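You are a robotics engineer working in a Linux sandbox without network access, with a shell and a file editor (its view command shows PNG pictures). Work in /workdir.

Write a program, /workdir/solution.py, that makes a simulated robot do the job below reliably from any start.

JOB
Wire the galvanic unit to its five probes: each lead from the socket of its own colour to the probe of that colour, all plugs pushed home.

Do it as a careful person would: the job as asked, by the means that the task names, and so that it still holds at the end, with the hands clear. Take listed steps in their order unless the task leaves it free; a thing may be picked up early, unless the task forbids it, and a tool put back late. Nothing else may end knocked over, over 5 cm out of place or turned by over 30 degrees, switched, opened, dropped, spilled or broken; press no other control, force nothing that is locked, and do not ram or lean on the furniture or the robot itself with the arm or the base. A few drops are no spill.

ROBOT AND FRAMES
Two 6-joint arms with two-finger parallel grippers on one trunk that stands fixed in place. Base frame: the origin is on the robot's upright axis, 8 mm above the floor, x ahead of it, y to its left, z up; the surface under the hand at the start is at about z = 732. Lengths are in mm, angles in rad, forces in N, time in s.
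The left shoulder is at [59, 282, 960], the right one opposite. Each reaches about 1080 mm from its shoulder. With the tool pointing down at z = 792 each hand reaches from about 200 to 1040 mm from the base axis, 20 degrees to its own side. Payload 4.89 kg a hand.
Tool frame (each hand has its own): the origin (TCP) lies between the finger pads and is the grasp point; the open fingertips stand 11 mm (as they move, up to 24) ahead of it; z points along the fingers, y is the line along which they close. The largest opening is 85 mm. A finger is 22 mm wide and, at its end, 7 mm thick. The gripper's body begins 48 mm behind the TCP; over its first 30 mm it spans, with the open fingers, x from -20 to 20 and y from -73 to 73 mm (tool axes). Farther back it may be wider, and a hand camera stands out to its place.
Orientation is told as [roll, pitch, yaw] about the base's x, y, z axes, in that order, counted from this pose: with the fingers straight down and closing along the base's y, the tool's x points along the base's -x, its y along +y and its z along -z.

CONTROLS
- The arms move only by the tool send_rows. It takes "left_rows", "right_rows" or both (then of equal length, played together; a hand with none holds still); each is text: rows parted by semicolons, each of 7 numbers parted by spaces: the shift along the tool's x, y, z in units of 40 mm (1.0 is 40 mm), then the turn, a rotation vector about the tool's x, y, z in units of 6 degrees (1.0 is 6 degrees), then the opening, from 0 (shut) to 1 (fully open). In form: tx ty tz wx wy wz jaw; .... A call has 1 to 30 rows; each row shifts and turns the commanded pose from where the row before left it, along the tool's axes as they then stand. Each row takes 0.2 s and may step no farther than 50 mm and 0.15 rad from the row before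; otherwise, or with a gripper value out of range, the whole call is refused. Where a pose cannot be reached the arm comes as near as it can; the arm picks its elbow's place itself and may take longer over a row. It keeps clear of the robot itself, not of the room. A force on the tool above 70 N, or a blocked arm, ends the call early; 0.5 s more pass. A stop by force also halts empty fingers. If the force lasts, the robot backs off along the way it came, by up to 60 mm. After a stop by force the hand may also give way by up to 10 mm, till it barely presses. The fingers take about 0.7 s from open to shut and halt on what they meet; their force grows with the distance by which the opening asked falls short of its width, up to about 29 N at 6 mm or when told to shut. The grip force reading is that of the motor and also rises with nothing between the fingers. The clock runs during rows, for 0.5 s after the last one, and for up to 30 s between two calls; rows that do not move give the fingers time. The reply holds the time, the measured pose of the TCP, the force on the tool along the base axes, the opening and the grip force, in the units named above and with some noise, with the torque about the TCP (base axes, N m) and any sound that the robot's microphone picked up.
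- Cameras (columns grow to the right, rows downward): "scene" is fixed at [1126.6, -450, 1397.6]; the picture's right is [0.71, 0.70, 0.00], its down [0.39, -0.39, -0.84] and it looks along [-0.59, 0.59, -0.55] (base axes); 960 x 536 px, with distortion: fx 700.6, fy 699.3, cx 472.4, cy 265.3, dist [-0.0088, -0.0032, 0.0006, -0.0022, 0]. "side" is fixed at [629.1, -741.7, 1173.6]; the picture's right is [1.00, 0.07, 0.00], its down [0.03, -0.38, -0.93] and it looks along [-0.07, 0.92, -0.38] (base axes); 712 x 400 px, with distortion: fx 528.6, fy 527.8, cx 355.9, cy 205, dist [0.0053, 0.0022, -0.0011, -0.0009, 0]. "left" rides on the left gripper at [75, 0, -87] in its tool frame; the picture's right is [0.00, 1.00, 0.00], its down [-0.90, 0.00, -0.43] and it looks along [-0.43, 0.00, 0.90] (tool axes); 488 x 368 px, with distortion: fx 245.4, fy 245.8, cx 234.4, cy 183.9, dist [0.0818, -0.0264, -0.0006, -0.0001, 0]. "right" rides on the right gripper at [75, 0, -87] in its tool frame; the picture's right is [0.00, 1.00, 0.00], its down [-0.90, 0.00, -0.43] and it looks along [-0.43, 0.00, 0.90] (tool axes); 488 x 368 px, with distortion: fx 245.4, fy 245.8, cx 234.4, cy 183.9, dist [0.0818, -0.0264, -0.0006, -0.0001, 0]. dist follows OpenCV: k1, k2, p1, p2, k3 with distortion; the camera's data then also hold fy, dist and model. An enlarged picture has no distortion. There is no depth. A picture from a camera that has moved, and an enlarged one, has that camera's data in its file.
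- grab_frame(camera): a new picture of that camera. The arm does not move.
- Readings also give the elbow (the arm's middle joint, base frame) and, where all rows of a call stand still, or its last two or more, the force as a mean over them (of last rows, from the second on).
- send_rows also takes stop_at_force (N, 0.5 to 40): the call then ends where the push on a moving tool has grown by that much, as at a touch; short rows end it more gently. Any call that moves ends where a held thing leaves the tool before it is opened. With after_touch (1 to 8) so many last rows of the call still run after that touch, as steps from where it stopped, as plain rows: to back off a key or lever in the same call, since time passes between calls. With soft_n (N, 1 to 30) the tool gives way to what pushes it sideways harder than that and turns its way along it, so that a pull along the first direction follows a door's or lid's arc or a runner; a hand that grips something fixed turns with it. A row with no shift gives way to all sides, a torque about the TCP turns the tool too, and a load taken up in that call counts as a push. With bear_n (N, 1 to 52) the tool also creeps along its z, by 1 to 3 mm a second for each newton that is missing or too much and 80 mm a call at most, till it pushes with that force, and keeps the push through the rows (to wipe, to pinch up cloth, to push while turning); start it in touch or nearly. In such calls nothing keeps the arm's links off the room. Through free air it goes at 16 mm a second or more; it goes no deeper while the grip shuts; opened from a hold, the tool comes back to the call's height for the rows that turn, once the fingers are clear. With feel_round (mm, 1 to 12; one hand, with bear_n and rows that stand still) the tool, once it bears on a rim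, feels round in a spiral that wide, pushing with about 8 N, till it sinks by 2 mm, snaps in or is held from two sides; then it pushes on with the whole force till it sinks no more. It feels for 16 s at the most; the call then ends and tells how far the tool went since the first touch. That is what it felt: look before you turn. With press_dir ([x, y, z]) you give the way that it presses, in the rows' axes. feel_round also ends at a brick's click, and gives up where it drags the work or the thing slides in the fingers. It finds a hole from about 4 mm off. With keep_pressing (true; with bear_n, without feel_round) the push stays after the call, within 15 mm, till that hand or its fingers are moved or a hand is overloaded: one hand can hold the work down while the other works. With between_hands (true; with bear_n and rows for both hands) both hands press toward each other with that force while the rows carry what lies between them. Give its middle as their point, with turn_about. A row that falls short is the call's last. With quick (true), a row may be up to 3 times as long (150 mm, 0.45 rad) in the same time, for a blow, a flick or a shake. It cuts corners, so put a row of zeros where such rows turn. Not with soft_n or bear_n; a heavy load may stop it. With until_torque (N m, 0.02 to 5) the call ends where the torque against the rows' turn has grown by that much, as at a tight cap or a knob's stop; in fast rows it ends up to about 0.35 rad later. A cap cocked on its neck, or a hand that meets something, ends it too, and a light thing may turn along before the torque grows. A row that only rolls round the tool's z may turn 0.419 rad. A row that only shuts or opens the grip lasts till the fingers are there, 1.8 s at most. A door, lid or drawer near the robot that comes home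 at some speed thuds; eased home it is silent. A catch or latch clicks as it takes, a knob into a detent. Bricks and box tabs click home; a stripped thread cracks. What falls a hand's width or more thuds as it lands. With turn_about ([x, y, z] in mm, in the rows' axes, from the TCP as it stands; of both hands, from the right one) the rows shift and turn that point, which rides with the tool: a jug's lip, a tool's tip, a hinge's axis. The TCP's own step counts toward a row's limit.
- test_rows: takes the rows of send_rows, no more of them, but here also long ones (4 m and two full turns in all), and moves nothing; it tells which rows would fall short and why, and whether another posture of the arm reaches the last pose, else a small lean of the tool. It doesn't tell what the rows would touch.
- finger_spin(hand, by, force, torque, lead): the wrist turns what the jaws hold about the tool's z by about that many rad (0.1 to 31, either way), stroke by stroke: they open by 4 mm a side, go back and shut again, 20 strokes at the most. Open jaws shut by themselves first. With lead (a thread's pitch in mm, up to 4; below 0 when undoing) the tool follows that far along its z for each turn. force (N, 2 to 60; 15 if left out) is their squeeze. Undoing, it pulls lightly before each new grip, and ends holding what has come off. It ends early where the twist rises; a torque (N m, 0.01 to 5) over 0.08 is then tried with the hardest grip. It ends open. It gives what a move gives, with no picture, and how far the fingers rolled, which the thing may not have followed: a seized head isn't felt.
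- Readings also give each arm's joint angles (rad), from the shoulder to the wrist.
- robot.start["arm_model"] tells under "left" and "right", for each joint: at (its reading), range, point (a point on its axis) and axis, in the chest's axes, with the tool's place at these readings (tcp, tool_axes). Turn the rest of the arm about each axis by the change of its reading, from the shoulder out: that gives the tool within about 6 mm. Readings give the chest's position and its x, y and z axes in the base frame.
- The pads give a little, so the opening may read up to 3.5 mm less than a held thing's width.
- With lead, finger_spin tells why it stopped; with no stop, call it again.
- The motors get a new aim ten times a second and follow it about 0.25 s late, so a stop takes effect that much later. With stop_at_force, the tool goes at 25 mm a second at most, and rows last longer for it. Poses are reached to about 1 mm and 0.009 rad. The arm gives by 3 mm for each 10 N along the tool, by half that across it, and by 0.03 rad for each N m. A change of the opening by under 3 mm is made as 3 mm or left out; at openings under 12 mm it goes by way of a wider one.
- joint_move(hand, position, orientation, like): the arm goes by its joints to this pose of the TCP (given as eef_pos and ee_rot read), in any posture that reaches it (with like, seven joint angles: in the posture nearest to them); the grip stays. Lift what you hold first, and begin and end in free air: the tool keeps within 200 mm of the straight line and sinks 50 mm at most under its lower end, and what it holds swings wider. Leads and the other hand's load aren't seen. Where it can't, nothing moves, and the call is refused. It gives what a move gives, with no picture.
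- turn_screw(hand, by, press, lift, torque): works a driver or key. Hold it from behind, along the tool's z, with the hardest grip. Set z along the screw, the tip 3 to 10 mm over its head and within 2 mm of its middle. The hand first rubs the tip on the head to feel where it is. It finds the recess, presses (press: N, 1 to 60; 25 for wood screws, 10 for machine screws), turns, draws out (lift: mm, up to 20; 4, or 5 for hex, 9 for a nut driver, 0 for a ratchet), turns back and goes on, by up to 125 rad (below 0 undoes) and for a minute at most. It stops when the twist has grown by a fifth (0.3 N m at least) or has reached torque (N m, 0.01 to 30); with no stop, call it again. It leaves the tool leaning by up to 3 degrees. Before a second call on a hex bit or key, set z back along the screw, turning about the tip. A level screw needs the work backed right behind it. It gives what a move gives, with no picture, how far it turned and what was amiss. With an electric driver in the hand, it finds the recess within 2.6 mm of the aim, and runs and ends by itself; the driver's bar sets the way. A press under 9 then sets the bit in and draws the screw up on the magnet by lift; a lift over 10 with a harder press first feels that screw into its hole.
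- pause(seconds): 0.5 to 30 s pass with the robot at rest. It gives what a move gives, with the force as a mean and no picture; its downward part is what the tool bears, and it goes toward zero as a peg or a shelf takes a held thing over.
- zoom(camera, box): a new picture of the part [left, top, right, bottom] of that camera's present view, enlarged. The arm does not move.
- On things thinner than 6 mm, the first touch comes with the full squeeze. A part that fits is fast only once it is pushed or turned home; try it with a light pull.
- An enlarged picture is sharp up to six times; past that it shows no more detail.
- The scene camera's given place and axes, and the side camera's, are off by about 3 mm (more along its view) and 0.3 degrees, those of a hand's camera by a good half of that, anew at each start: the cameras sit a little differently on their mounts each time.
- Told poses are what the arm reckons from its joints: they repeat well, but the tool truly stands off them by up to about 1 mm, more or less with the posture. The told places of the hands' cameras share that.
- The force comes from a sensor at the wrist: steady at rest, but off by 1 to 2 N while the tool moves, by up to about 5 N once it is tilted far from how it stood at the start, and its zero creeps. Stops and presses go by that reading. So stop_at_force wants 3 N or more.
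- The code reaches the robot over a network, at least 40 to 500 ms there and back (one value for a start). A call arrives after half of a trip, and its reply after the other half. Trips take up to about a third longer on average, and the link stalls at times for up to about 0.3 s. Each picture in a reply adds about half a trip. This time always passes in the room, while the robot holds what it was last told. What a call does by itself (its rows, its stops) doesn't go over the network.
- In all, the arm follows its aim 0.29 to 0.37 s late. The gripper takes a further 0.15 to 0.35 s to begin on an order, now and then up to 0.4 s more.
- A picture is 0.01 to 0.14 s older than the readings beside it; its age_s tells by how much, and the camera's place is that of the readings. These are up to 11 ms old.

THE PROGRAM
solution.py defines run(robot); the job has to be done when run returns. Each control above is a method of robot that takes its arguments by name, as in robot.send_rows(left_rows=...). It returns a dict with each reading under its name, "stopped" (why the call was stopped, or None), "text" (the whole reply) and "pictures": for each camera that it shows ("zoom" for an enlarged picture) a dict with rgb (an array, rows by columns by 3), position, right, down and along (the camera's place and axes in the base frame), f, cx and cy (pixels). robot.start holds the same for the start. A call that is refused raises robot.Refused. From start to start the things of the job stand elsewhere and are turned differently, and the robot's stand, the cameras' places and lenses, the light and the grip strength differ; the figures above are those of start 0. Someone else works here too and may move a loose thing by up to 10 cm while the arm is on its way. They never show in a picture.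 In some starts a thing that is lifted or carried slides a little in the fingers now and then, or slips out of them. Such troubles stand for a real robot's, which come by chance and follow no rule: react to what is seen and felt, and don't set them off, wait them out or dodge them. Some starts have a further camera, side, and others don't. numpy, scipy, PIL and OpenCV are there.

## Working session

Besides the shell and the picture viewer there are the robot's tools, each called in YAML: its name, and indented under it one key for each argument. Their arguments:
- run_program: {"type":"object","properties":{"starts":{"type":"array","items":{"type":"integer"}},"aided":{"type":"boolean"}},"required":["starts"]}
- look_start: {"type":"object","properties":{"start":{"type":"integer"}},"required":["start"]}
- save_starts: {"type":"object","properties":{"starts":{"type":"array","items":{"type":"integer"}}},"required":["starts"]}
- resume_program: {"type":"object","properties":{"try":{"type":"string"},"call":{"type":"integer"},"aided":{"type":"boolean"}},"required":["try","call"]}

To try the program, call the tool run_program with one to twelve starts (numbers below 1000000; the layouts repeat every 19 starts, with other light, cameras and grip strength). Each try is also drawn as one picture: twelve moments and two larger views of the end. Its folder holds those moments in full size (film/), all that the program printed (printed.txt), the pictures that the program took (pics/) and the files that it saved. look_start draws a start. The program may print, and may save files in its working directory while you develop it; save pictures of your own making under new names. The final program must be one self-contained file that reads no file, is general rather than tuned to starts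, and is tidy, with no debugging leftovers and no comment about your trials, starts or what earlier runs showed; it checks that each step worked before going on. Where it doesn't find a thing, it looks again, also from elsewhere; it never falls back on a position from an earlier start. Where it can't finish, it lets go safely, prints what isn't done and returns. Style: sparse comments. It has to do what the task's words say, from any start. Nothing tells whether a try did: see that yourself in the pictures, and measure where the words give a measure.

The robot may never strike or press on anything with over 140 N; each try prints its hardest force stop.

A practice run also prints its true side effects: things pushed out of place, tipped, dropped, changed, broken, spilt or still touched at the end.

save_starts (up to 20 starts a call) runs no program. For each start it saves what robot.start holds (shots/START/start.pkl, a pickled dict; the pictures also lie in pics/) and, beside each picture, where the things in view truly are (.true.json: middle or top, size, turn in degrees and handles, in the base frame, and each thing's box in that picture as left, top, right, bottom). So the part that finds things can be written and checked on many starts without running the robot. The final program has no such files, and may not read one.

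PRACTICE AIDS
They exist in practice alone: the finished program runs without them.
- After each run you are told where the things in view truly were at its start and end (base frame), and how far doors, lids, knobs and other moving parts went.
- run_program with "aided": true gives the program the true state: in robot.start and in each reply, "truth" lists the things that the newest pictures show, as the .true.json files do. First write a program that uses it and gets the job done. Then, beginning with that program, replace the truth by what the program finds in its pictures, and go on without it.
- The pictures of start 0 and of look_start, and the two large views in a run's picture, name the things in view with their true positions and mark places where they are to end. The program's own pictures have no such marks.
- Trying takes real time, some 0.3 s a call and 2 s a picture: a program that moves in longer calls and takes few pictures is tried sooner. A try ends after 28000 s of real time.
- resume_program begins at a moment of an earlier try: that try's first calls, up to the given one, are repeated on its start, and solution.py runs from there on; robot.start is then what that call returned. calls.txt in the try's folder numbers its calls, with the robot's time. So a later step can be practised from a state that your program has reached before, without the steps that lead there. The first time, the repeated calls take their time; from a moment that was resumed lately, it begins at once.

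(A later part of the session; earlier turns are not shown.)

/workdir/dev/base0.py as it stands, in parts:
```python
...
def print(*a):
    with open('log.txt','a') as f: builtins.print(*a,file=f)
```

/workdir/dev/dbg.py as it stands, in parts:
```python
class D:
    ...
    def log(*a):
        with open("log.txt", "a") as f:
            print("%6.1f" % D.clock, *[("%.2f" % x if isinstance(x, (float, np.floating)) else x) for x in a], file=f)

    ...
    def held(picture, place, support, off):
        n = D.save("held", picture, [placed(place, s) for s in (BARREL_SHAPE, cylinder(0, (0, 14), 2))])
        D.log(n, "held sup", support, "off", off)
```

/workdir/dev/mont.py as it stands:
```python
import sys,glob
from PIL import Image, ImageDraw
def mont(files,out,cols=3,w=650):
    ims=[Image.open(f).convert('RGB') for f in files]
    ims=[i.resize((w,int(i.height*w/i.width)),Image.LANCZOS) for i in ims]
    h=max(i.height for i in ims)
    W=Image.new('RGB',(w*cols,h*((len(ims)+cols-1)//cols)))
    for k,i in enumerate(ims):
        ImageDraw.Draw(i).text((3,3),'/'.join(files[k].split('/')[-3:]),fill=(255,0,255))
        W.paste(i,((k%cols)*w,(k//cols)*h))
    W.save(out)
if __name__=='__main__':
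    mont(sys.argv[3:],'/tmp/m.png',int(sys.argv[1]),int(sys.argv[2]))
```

View /tmp/m.png

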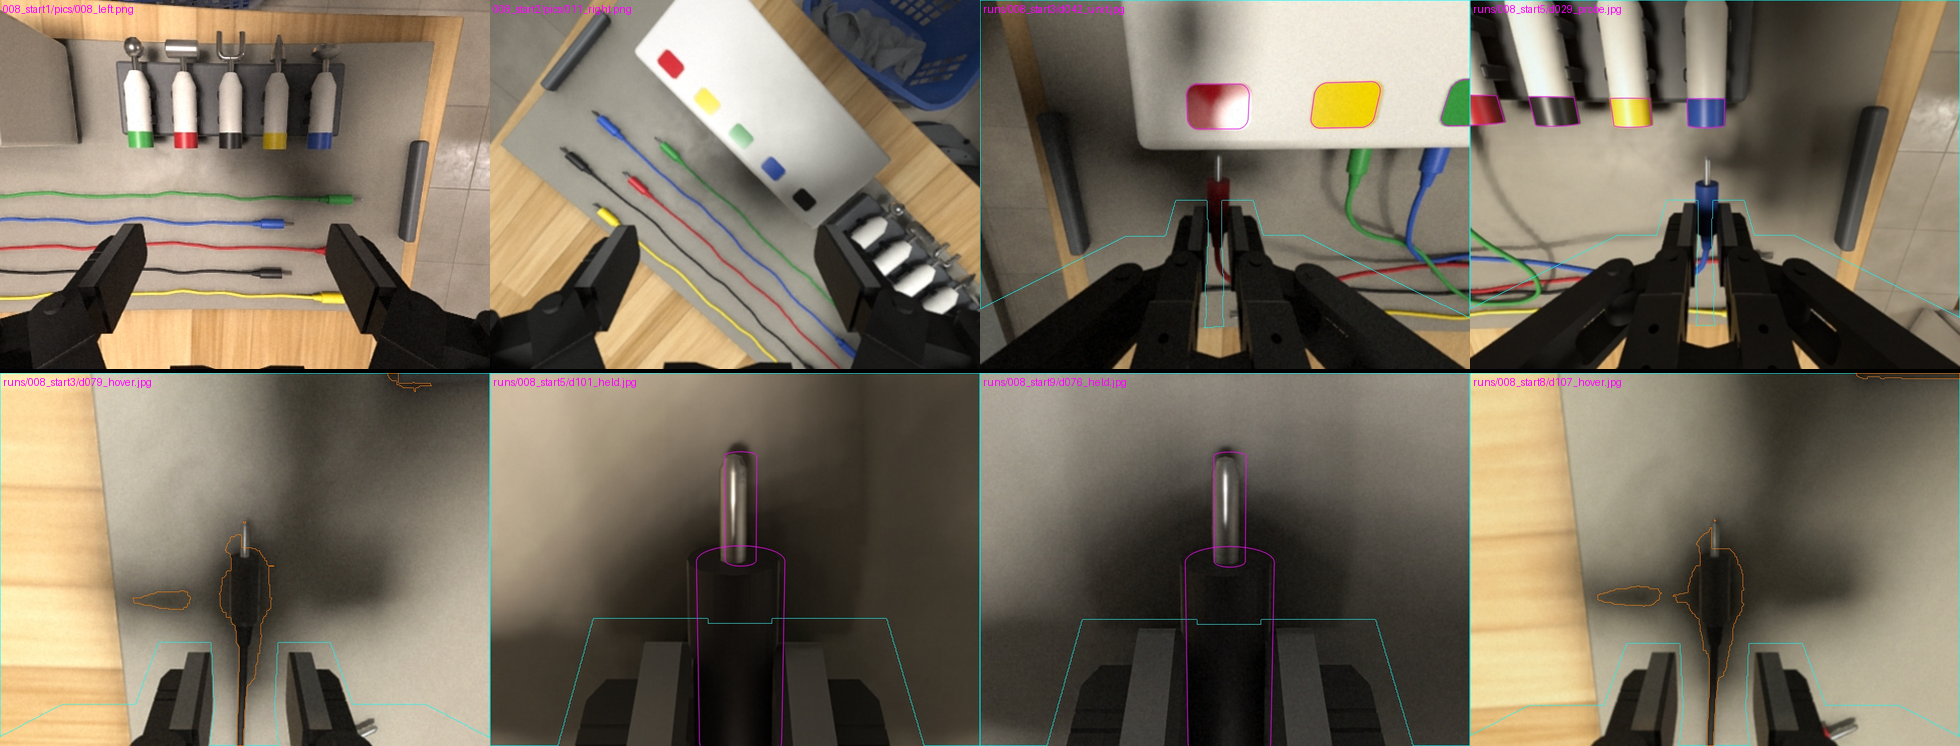

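```bash
cd /workdir && cat > dev/summ.py <<'EOF'
import sys,re,glob
for d in sys.argv[1:]:
    print('##',d); row=''
    pushes=[]
    def flush():
        global row,pushes
        if pushes:
            k=[i for i,p in enumerate(pushes) if p[2]]; p=pushes[k[0]] if k else max(pushes,key=lambda p:p[0][1])
            row+=' |d%.1f F%.0f side %.1f %.1f %s'%(p[0][1],max(-q[1][1] for q in pushes),p[1][0],p[1][2],'SNAP' if k else 'no')
        pushes=[]
    for l in open(d+'/log.txt'):
        V=[[float(x) for x in v.split()] for v in re.findall(r'\[([-\d. ]+)\]',l)]
        if '=====' in l:
            flush()
            if row: print(row)
            w=l.split(); row='%4.0f %s %s %s'%(float(w[0]),w[2][:3],w[3][0],w[4][0].upper())
        elif ' held ' in l: held=(float(l.split()[4]),V[0])
        elif ' fix ' in l: fz=V[1][2] if len(V)>2 else 0
        elif ' hold ' in l: row+=' t%s off%s'%(l.split()[4],held[1])
        elif 'line up' in l: row+=' r%s slid%s s%.2f fz%.1f'%(l.split()[6],V[0],held[0],fz)
        elif '  . ' in l: pushes.append((V[0],V[1],'heard: snap' in l))
        elif 'MISS' in l: row+=' MISS'
        elif 'crowding' in l and float(l.split()[2])>0: row+=' crowd'+l.split()[2]
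        elif ' fetch ' in l or ' drag ' in l: row+=' '+' '.join(l.split()[1:9])
        elif 'TROUBLE' in l: flush(); row+=' !!'+l.split('TROUBLE')[1].strip()[4:40]
        elif 'leant' in l and 'LEANT' not in row: row+=' LEANT'
        elif 'NOTE' in l: row+=' '+l.split('NOTE')[1].strip()
    flush(); print(row)
EOF
python3 dev/summ.py runs/008_start{3,5,8,9} | grep -v 'not where\|not seen' | tr -d ,
```

```text
## runs/008_start3
  13 gre u R t5 off[3.9 1.2 -3.5] r0 slid[0.4 -0.2 0.3] s0.38 fz-0.3 |d16.4 F22 side -1.4 -0.1 SNAP
  65 gre p L t5 off[4.9 -1.5 -7.3] LEANT !!hand did not meet the probe
 115 gre p L t5 off[4.9 -1.2 -8.0] r0 slid[-0.3 0.2 0.7] s0.34 fz6.0 |d16.4 F23 side 0.5 -5.4 SNAP
 169 blu u R t5 off[3.6 1.4 -3.8] r0 slid[-0.2 0.0 1.0] s0.38 fz-0.3 |d15.1 F13 side -2.2 -1.0 SNAP
 224 blu p L t5 off[5.4 -1.3 -8.2] r0 slid[-0.7 0.8 1.0] s0.34 fz5.1 |d14.0 F14 side 3.9 -1.2 SNAP
 401 red p L t5 off[4.5 -1.3 -8.0] r0 slid[-0.7 0.6 1.2] s0.32 fz6.3 |d14.9 F24 side 1.0 -3.6 SNAP
 482 bla p L t10 off[2.0 -1.3 -5.3] r0 slid[3.1 0.2 -2.8] s0.36 fz6.5 !!black plug slid in the fingers
## runs/008_start5
  13 gre u R t5 off[3.8 -0.8 -4.4] r0 slid[-0.1 0.3 0.4] s0.41 fz0.3 |d15.4 F12 side -2.0 0.3 SNAP
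  64 gre p L t5 off[1.1 0.4 -1.9] r0 slid[-0.9 0.3 -0.1] s0.30 fz-1.7 |d16.1 F12 side -2.3 -1.4 SNAP
 128 blu u R t5 off[4.5 -0.6 -3.9] r0 slid[-0.1 0.0 0.4] s0.39 fz1.5 |d14.3 F11 side 0.7 0.0 SNAP
 469 red p L crowd144 t5 off[1.7 0.5 -1.5] r0 slid[-0.8 0.2 1.3] s0.34 fz-1.6 |d16.0 F19 side 0.5 -3.7 SNAP
## runs/008_start8
  89 gre u R t5 off[3.3 -0.2 -4.9] r0 slid[-0.0 0.0 1.3] s0.32 fz0.5 |d14.2 F15 side -1.7 -2.1 SNAP
 143 gre p L t5 off[1.9 1.5 -3.2] LEANT r0 slid[-0.3 0.3 -0.4] s0.34 fz0.1 |d22.5 F9 side -6.9 -1.5 no !!green plug did not go home
 224 gre p L t5 off[2.1 1.4 -3.3] r0 slid[-0.4 0.3 0.8] s0.34 fz-0.7 |d15.7 F14 side -1.9 -2.3 SNAP
 278 blu u R t5 off[4.4 0.0 -4.7] r0 slid[-0.1 -0.2 0.8] s0.36 fz1.3 |d14.6 F11 side -2.1 -0.8 SNAP
 336 blu p L t5 off[2.3 1.8 -3.3] r0 slid[-0.4 -0.2 0.3] s0.36 fz-1.1 |d16.1 F20 side 1.5 -3.3 SNAP
 544 red p L crowd60 !!thing lies under the fingers
 557 red p L crowd56 !!thing lies under the fingers
 566 red p L crowd60 !!thing lies under the fingers
 576 red p L crowd56 !!thing lies under the fingers
## runs/008_start9
  12 gre u L t5 off[3.7 -0.2 -1.5] r0 slid[-0.1 -0.1 0.3] s0.39 fz-2.2 |d21.6 F23 side -0.2 0.2 SNAP
  76 gre p L t5 off[0.4 -0.3 -0.9] r25 slid[-0.1 0.2 -0.6] s0.30 fz-2.3 |d14.9 F17 side -1.7 -0.3 SNAP
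 135 blu u L t5 off[3.3 -0.2 -1.7] r0 slid[0.0 -0.0 0.6] s0.39 fz-1.8 |d14.3 F8 side 1.5 -2.2 SNAP
 198 blu p L t5 off[1.0 -0.5 -1.8] r0 slid[-0.4 0.4 0.8] s0.36 fz-2.4 |d16.2 F18 side -0.1 -4.1 SNAP
 258 red u L t5 off[3.3 -0.3 -2.3] r-10 slid[-0.4 0.2 1.5] s0.38 fz-1.2 |d22.5 F26 side 3.2 -3.1 no !!red plug did not go home
 360 red u L t5 off[3.0 -0.2 -2.3] r-10 slid[-3.8 -0.0 1.8] s0.36 fz-1.5 !!red plug slid in the fingers
 418 red u L t5 off[2.0 -0.3 -2.3] r-15 slid[-3.8 0.2 2.0] s0.30 fz-1.4 !!red plug slid in the fingers
 475 red u L t5 off[1.8 -0.3 -2.6] r-15 slid[-2.9 0.1 1.3] s0.29 fz-1.4 MISS |d3.7 F17 side -0.1 -1.0 no !!red plug did not go home
 564 red p L t5 off[0.5 -0.3 -1.5] r10 slid[-0.2 0.4 0.5] s0.32 fz-2.3 |d15.5 F12 side -1.0 -2.9 SNAP
 702 bla p L t5 off[-1.0 -0.5 1.2] r0 slid[1.0 0.5 -3.0] s0.32 fz-1.8 |d14.7 F10 side -1.0 1.6 SNAP
 760 yel u L t5 off[3.5 -0.4 -2.4] r0 slid[0.1 0.1 0.7] s0.39 fz-2.1 |d16.2 F16 side -0.3 -4.8 SNAP
 826 yel p L t5 off[1.2 -0.3 -2.1] r0 slid[-0.7 -0.0 1.0] s0.34 fz-2.3 |d15.3 F13 side 0.4 -3.3 SNAP
```

```bash
cd /workdir && awk '$1>30 && $1<77 || $1>285 && $1<402' runs/008_start9/log.txt | cut -c1-150; grep -h -A1 'line up' runs/008_*/log.txt >/dev/null; grep -h '  \. cmd 9' runs/008_*/log.txt | cut -c9-70
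```

```text
  32.1   - l 15 [516.6 303.9 854.9] err [ 0.4 -0.2  0.3] F [ 0.1 -0.2 -0.8] w 11.90 
  32.1 d008 fix unit [469.8 306.8 746.1] 86.51 sup 3.59 3 moved [ 0.1  0.1 -2.1] eye [ -0.3  19.3 203.2]
  39.0   - r 28 [391.5 255.9 899.1] err [-0.8 -0.3 -0.3] F [0.4 2.0 1.1] w 0.00 
  40.1   - r 1 [391.5 255.9 884.1] err [-0.6 -0.1  0.3] F [0.2 1.7 1.2] w 0.00 
  42.7   - r 11 [391.5 255.9 864.1] err [-0.5  0.0  9.2] F [-0.1  1.9  2.2] w 0.00 STOP
  42.7 press right [-55.6  75.2 125.9] z [ 0.6 -0.0 -0.8] met -0.79
  45.2   - r 8 [391.5 255.9 873.3] err [-0.6 -0.9 -0.5] F [-3.4 -4.5 32.6] w 0.00 
  45.2 d009 fix unit [469.9 306.6 746.0] 86.50 sup 3.66 3 moved [-0.2  0.1 -2.2] eye [ -0.8  19.8 203.7]
  45.2 d010 held sup 0.39 off [-0.1 -0.1  0.3]
  45.2 line up green unit roll 0 slid [-0.1 -0.1  0.3]
  48.1   - l 7 [516.7 304.0 810.1] err [-0.0 -0.1 -0.1] F [-0.3 -0.1 -0.1] w 11.60 
  51.3   . cmd 9.0 at [-0.0  6.4  0.4] F [ 1.3 -8.6 -2.2] w 11.60 
  53.2   . cmd 11.0 at [-0.1  9.1  0.3] F [ 0.7 -7.1 -3.1] w 11.60 
  55.0   . cmd 13.0 at [-0.2  9.5  0.5] F [ 1.3 -9.3 -4.0] w 11.60 
  56.9   . cmd 15.0 at [ 0.2 10.7  0.8] F [ -0.9 -14.2  -2.9] w 11.60 
  58.7   . cmd 17.0 at [-0.2 11.1  0.9] F [  0.7 -17.4  -3.4] w 11.60 
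  60.5   . cmd 19.0 at [ 0.0 11.9  1.6] F [ -1.2 -20.4  -2.7] w 11.60 
  62.4   . cmd 21.0 at [ 0.3 14.0  2.5] F [ -1.1 -21.9  -1.2] w 11.60 
  64.3   . cmd 23.0 at [ 0.2 15.7  2.8] F [ -1.3 -23.0  -0.7] w 11.60 
  66.1   . cmd 25.0 at [ 0.2 17.4  2.6] F [ -1.0 -22.5   0.8] w 11.60 
  68.0   . cmd 27.0 at [ 0.2 21.6  2.1] F [ -0.2 -18.8   0.2] w 11.60  heard: snap
  70.0   . cmd 22.3 at [ 0.1 21.3  1.7] F [ 0.9 -5.0  2.2] w 11.60 
  71.6   . cmd 22.3 at [-0.2 22.7  0.1] F [ 0.2 -1.5  0.7] w 23.50 
  74.1   . cmd 7.3 at [ 0.0  7.2 49.9] F [-0.4  0.3 -1.0] w 23.50 
  76.2   - r 6 [390.9 255.0 920.8] err [  0.1   2.3 -21.1] F [0.3 2.3 0.2] w 0.00 
  76.2 ===== green probe left
 286.7   - l 4 [598.6 264.6 844.0] err [-0.8 -0.6  0.3] F [-0.1  0.3 -0.7] w 11.90 
 293.5   - l 13 [509.7 209.6 853.0] err [ 0.5 -0.3 -0.4] F [ 0.4 -0.2 -0.8] w 11.90 
 293.5 d037 fix unit [469.6 307.0 747.2] 86.55 sup 2.64 2 moved [-0.4  0.4 -1.2] eye [-111.3   20.5  198.2]
 300.4   - r 27 [383.2 258.2 898.1] err [-0.9 -0.0 -0.9] F [0.5 0.4 0.8] w 0.00 
 301.5   - r 1 [383.2 258.2 883.1] err [-0.6 -0.0 -0.2] F [0.1 1.0 0.7] w 0.00 
 304.0   - r 11 [383.2 258.2 863.1] err [-0.9  0.3  9.0] F [0.5 1.5 2.1] w 0.00 STOP
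 304.0 press right [-53.7  83.4 124.7] z [ 0.5 -0.5 -0.7] met -1.04
 306.5   - r 8 [383.2 258.2 872.1] err [-1.6 -0.5 -0.5] F [-3.8 -3.8 32.1] w 0.00 
 306.5 d038 fix unit [469.6 307.1 747.2] 86.57 sup 2.57 2 moved [ 0.2  0.1 -1.2] eye [-111.7   21.0  198.6]
 306.5 d039 held sup 0.38 off [-0.4  0.2  1.5]
 306.5 line up red unit roll -10 slid [-0.4  0.2  1.5]
 309.4   - l 7 [509.3 208.8 808.8] err [-0.3  0.3  0.4] F [ 0.1 -0.1 -0.1] w 11.90 
 312.6   . cmd 8.8 at [0.1 5.9 0.3] F [ 2.1 -9.4 -3.2] w 11.90 
 314.5   . cmd 10.8 at [0.0 8.8 0.2] F [ 2.1 -6.7 -2.2] w 11.90 
 316.3   . cmd 12.8 at [0.1 9.2 0.4] F [ 2.0 -8.9 -4.0] w 11.90 
 318.2   . cmd 14.8 at [ 0.1 10.3  0.4] F [  2.5 -14.2  -2.4] w 11.90 
 320.0   . cmd 16.8 at [ 0.3 11.4  0.8] F [  2.5 -16.4  -2.4] w 11.90 
 321.9   . cmd 18.8 at [ 0.4 11.9  0.7] F [  2.8 -20.1  -4.3] w 11.90 
 323.7   . cmd 20.8 at [ 0.2 12.9  1.0] F [  2.6 -22.8  -5.4] w 11.90 
 325.6   . cmd 22.8 at [ 0.4 14.8  1.0] F [  2.4 -24.0  -5.5] w 11.90 
 327.4   . cmd 24.8 at [ 0.4 16.6  1.1] F [  2.8 -25.1  -6.0] w 11.90 
 329.2   . cmd 26.8 at [ 0.4 18.7  1.5] F [  2.9 -24.7  -5.5] w 11.90 
 331.1   . cmd 28.8 at [ 0.5 20.8  1.7] F [  2.8 -24.2  -2.9] w 11.90 
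 332.9   . cmd 30.8 at [ 0.3 22.5  2.0] F [  3.2 -25.8  -3.1] w 11.90 
 336.7   . cmd -9.0 at [-0.8 -8.4 -1.0] F [-0.0 -0.0 -0.6] w 11.90 
 339.1   . cmd -5.6 at [ 0.9 -5.6 45.0] F [-0.5  0.3 -0.5] w 11.90 
 339.1 TROUBLE the red plug did not go home
 341.5   - r 6 [381.6 257.7 919.6] err [  2.3   1.9 -21.8] F [0.1 0.9 0.3] w 0.00 
 346.9   - r 21 [ 446.3 -316.4 1078.4] err [-0.8 -0.9 -1.2] F [ 0.4  0.6 -0.2] w 0.00 
 351.4   - l 13 [598.4 263.3 829.0] err [ 0.1  0.2 -0.7] F [-0.5  0.1 -0.3] w 11.90 
 352.7   - l 2 [597.9 260.5 796.0] err [-0.3 -0.3  0.2] F [0.1 0.8 0.6] w 11.90 
 355.3   - l 9 [597.5 258.6 775.5] err [-0.1 -0.1  0.7] F [-0.8  0.7  3.8] w 11.90 
 356.8   - l 1 [597.5 258.6 775.5] err [-0.3 -0.3 -0.5] F [-0.7  0.5  1.8] w 22.80 
 358.2   - l 3 [598.4 263.3 830.5] err [-0.9 -0.0 -0.1] F [-0.6  0.4 -0.3] w 22.80 
 359.7   - r 1 [ 446.3 -316.4 1078.4] err [-1.0 -0.8 -1.2] F [ 0.1  0.7 -0.4] w 22.80 
 359.7 ===== red unit left
 368.3   - l 5 [588.4 281.9 934.7] err [-0.5 -0.7 -0.3] F [-0.5  0.9  0.1] w 85.30 
 368.3 d041 fix unit [469.8 307.3 746.0] 86.30 sup 3.00 3 moved [ 0.5 -0.1 -2.4] eye [ -67.7 -120.6  292.7]
 368.3 d042 overview [585.0 241.5 754.2] 215.57 s 1.50
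 368.3 crowding 0 at [ -58.9 -119.3    5.7] 129.27
 371.6   - l 9 [608.2 258.1 828.3] err [ 0.0  0.2 -0.1] F [-0.4  0.2 -0.1] w 23.10 
 371.6 d043 hover [585.9 242.7 754.2] 215.40 s 1.50
 373.2   - l 2 [606.5 257.4 791.3] err [-0.1 -0.2  0.5] F [-0.4  0.2  0.0] w 23.10 
 376.0   - l 14 [605.2 256.4 767.3] err [ 0.1 -0.0  6.1] F [-0.5  0.5  1.4] w 23.10 STOP
 376.0 touch left 748.52 level 748.42
 377.1   - l 1 [605.2 256.4 774.1] err [ 0.2 -0.2  0.1] F [-0.5  0.1  0.3] w 23.10 
 378.8   - l 1 [605.2 256.4 774.1] err [ 0.2 -0.2  0.1] F [-0.5  0.3  0.4] w 11.60 
 378.8 d044 held sup 0.38 off [ 3.0 -0.2 -2.3]
 378.8 hold red tilt 5 front [24.9 -0.2 21.9] seen [24.9 -0.2 19.5]
 380.7   - l 4 [610.2 260.0 844.1] err [0.4 0.2 0.2] F [-1.2  0.1  0.0] w 11.60 
 386.6   - l 8 [509.3 210.0 852.8] err [-0.4 -0.0  0.3] F [ 0.4  0.0 -0.6] w 11.60 
 386.6 d045 fix unit [469.5 307.3 746.9] 86.45 sup 2.73 2 moved [-0.7  0.3 -1.5] eye [-111.6   21.2  198.4]
 392.3   - r 21 [382.9 258.9 898.2] err [ 0.3 -0.1  0.9] F [-0.3  1.1  0.6] w 0.00 
 393.3   - r 1 [382.9 258.9 883.2] err [0.4 0.2 1.4] F [0.1 0.6 0.9] w 0.00 
 396.2   - r 11 [382.9 258.9 863.2] err [ 0.3 -0.0  8.8] F [0.0 1.5 2.0] w 0.00 STOP
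 396.2 press right [-53.4  83.5 124.7] z [ 0.5 -0.5 -0.7] met -1.19
 398.6   - r 8 [382.9 258.9 872.0] err [-0.3 -0.6 -0.5] F [-3.5 -6.2 32.1] w 0.00 
 398.6 d046 fix unit [469.4 307.4 746.9] 86.46 sup 2.77 2 moved [ 0.3  0.2 -1.5] eye [-112.2   21.7  198.8]
 398.6 d047 held sup 0.36 off [-3.8 -0.0  1.8]
 398.6 line up red unit roll -10 slid [-3.8 -0.0  1.8]
 398.6 TROUBLE the red plug slid in the fingers
 401.7   - r 6 [382.6 258.3 919.5] err [  2.4   1.7 -23.0] F [0.0 0.8 0.5] w 0.00 
 . cmd 9.1 at [-0.4  6.2  0.6] F [-0.9 -7.9 -2.1] w 11.50 
 . cmd 9.3 at [-0.2  7.3  0.3] F [ 0.1 -6.1 -2.5] w 11.50  har
 . cmd 9.3 at [-0.4  7.7 -0.2] F [-1.2 -3.9 -2.0] w 11.50  har
 . cmd 9.3 at [-0.2  8.3 -0.1] F [-2.2 -3.4 -0.4] w 12.00 
 . cmd 9.2 at [-0.3  7.7  0.2] F [-0.6 -5.7 -0.9] w 12.00 
 . cmd 9.1 at [ 0.2  6.2 -0.2] F [-0.9 -6.1 -1.9] w 11.60 
 . cmd 9.1 at [-0.5  7.9 -0.8] F [-0.5 -3.7 -3.8] w 11.60  the
 . cmd 9.0 at [-0.1  7.6 -0.6] F [-1.4 -4.7 -1.4] w 12.00  har
 . cmd 9.3 at [-0.2  7.5 -0.1] F [-1.5 -3.7 -0.5] w 12.00  har
 . cmd 9.2 at [-0.2  6.3 -1.0] F [-0.4 -8.2 -4.2] w 11.60  har
 . cmd 9.0 at [-0.0  6.4  0.4] F [ 1.3 -8.6 -2.2] w 11.60 
 . cmd 9.2 at [0.7 6.6 0.4] F [-0.6 -7.2 -0.5] w 11.60 
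 . cmd 9.0 at [-0.1  7.8 -0.3] F [-1.4 -6.7 -1.5] w 11.60 
 . cmd 9.1 at [ 0.6  8.3 -0.4] F [-0.8 -4.3 -1.9] w 11.60 
 . cmd 9.2 at [0.2 8.3 1.0] F [ 0.0 -3.3  2.6] w 11.90 
 . cmd 9.1 at [ 0.1  7.4 -0.6] F [-0.8 -4.5 -2.2] w 11.90 
```

```bash
cd /workdir && df -h . | tail -1; du -sh runs/008_start9; python3 dev/mont.py 4 490 runs/008_start9/d0{42,44,46,47}*.jpg $(ls runs/008_start8/*hover.jpg | tail -5 | head -1) $(ls runs/008_start8/*overview.jpg | tail -5 | head -1) $(ls runs/008_start9/*overview.jpg | tail -2)
```

```text
/dev/vda        252G  2.0G   80G   3% /
53M	runs/008_start9
```

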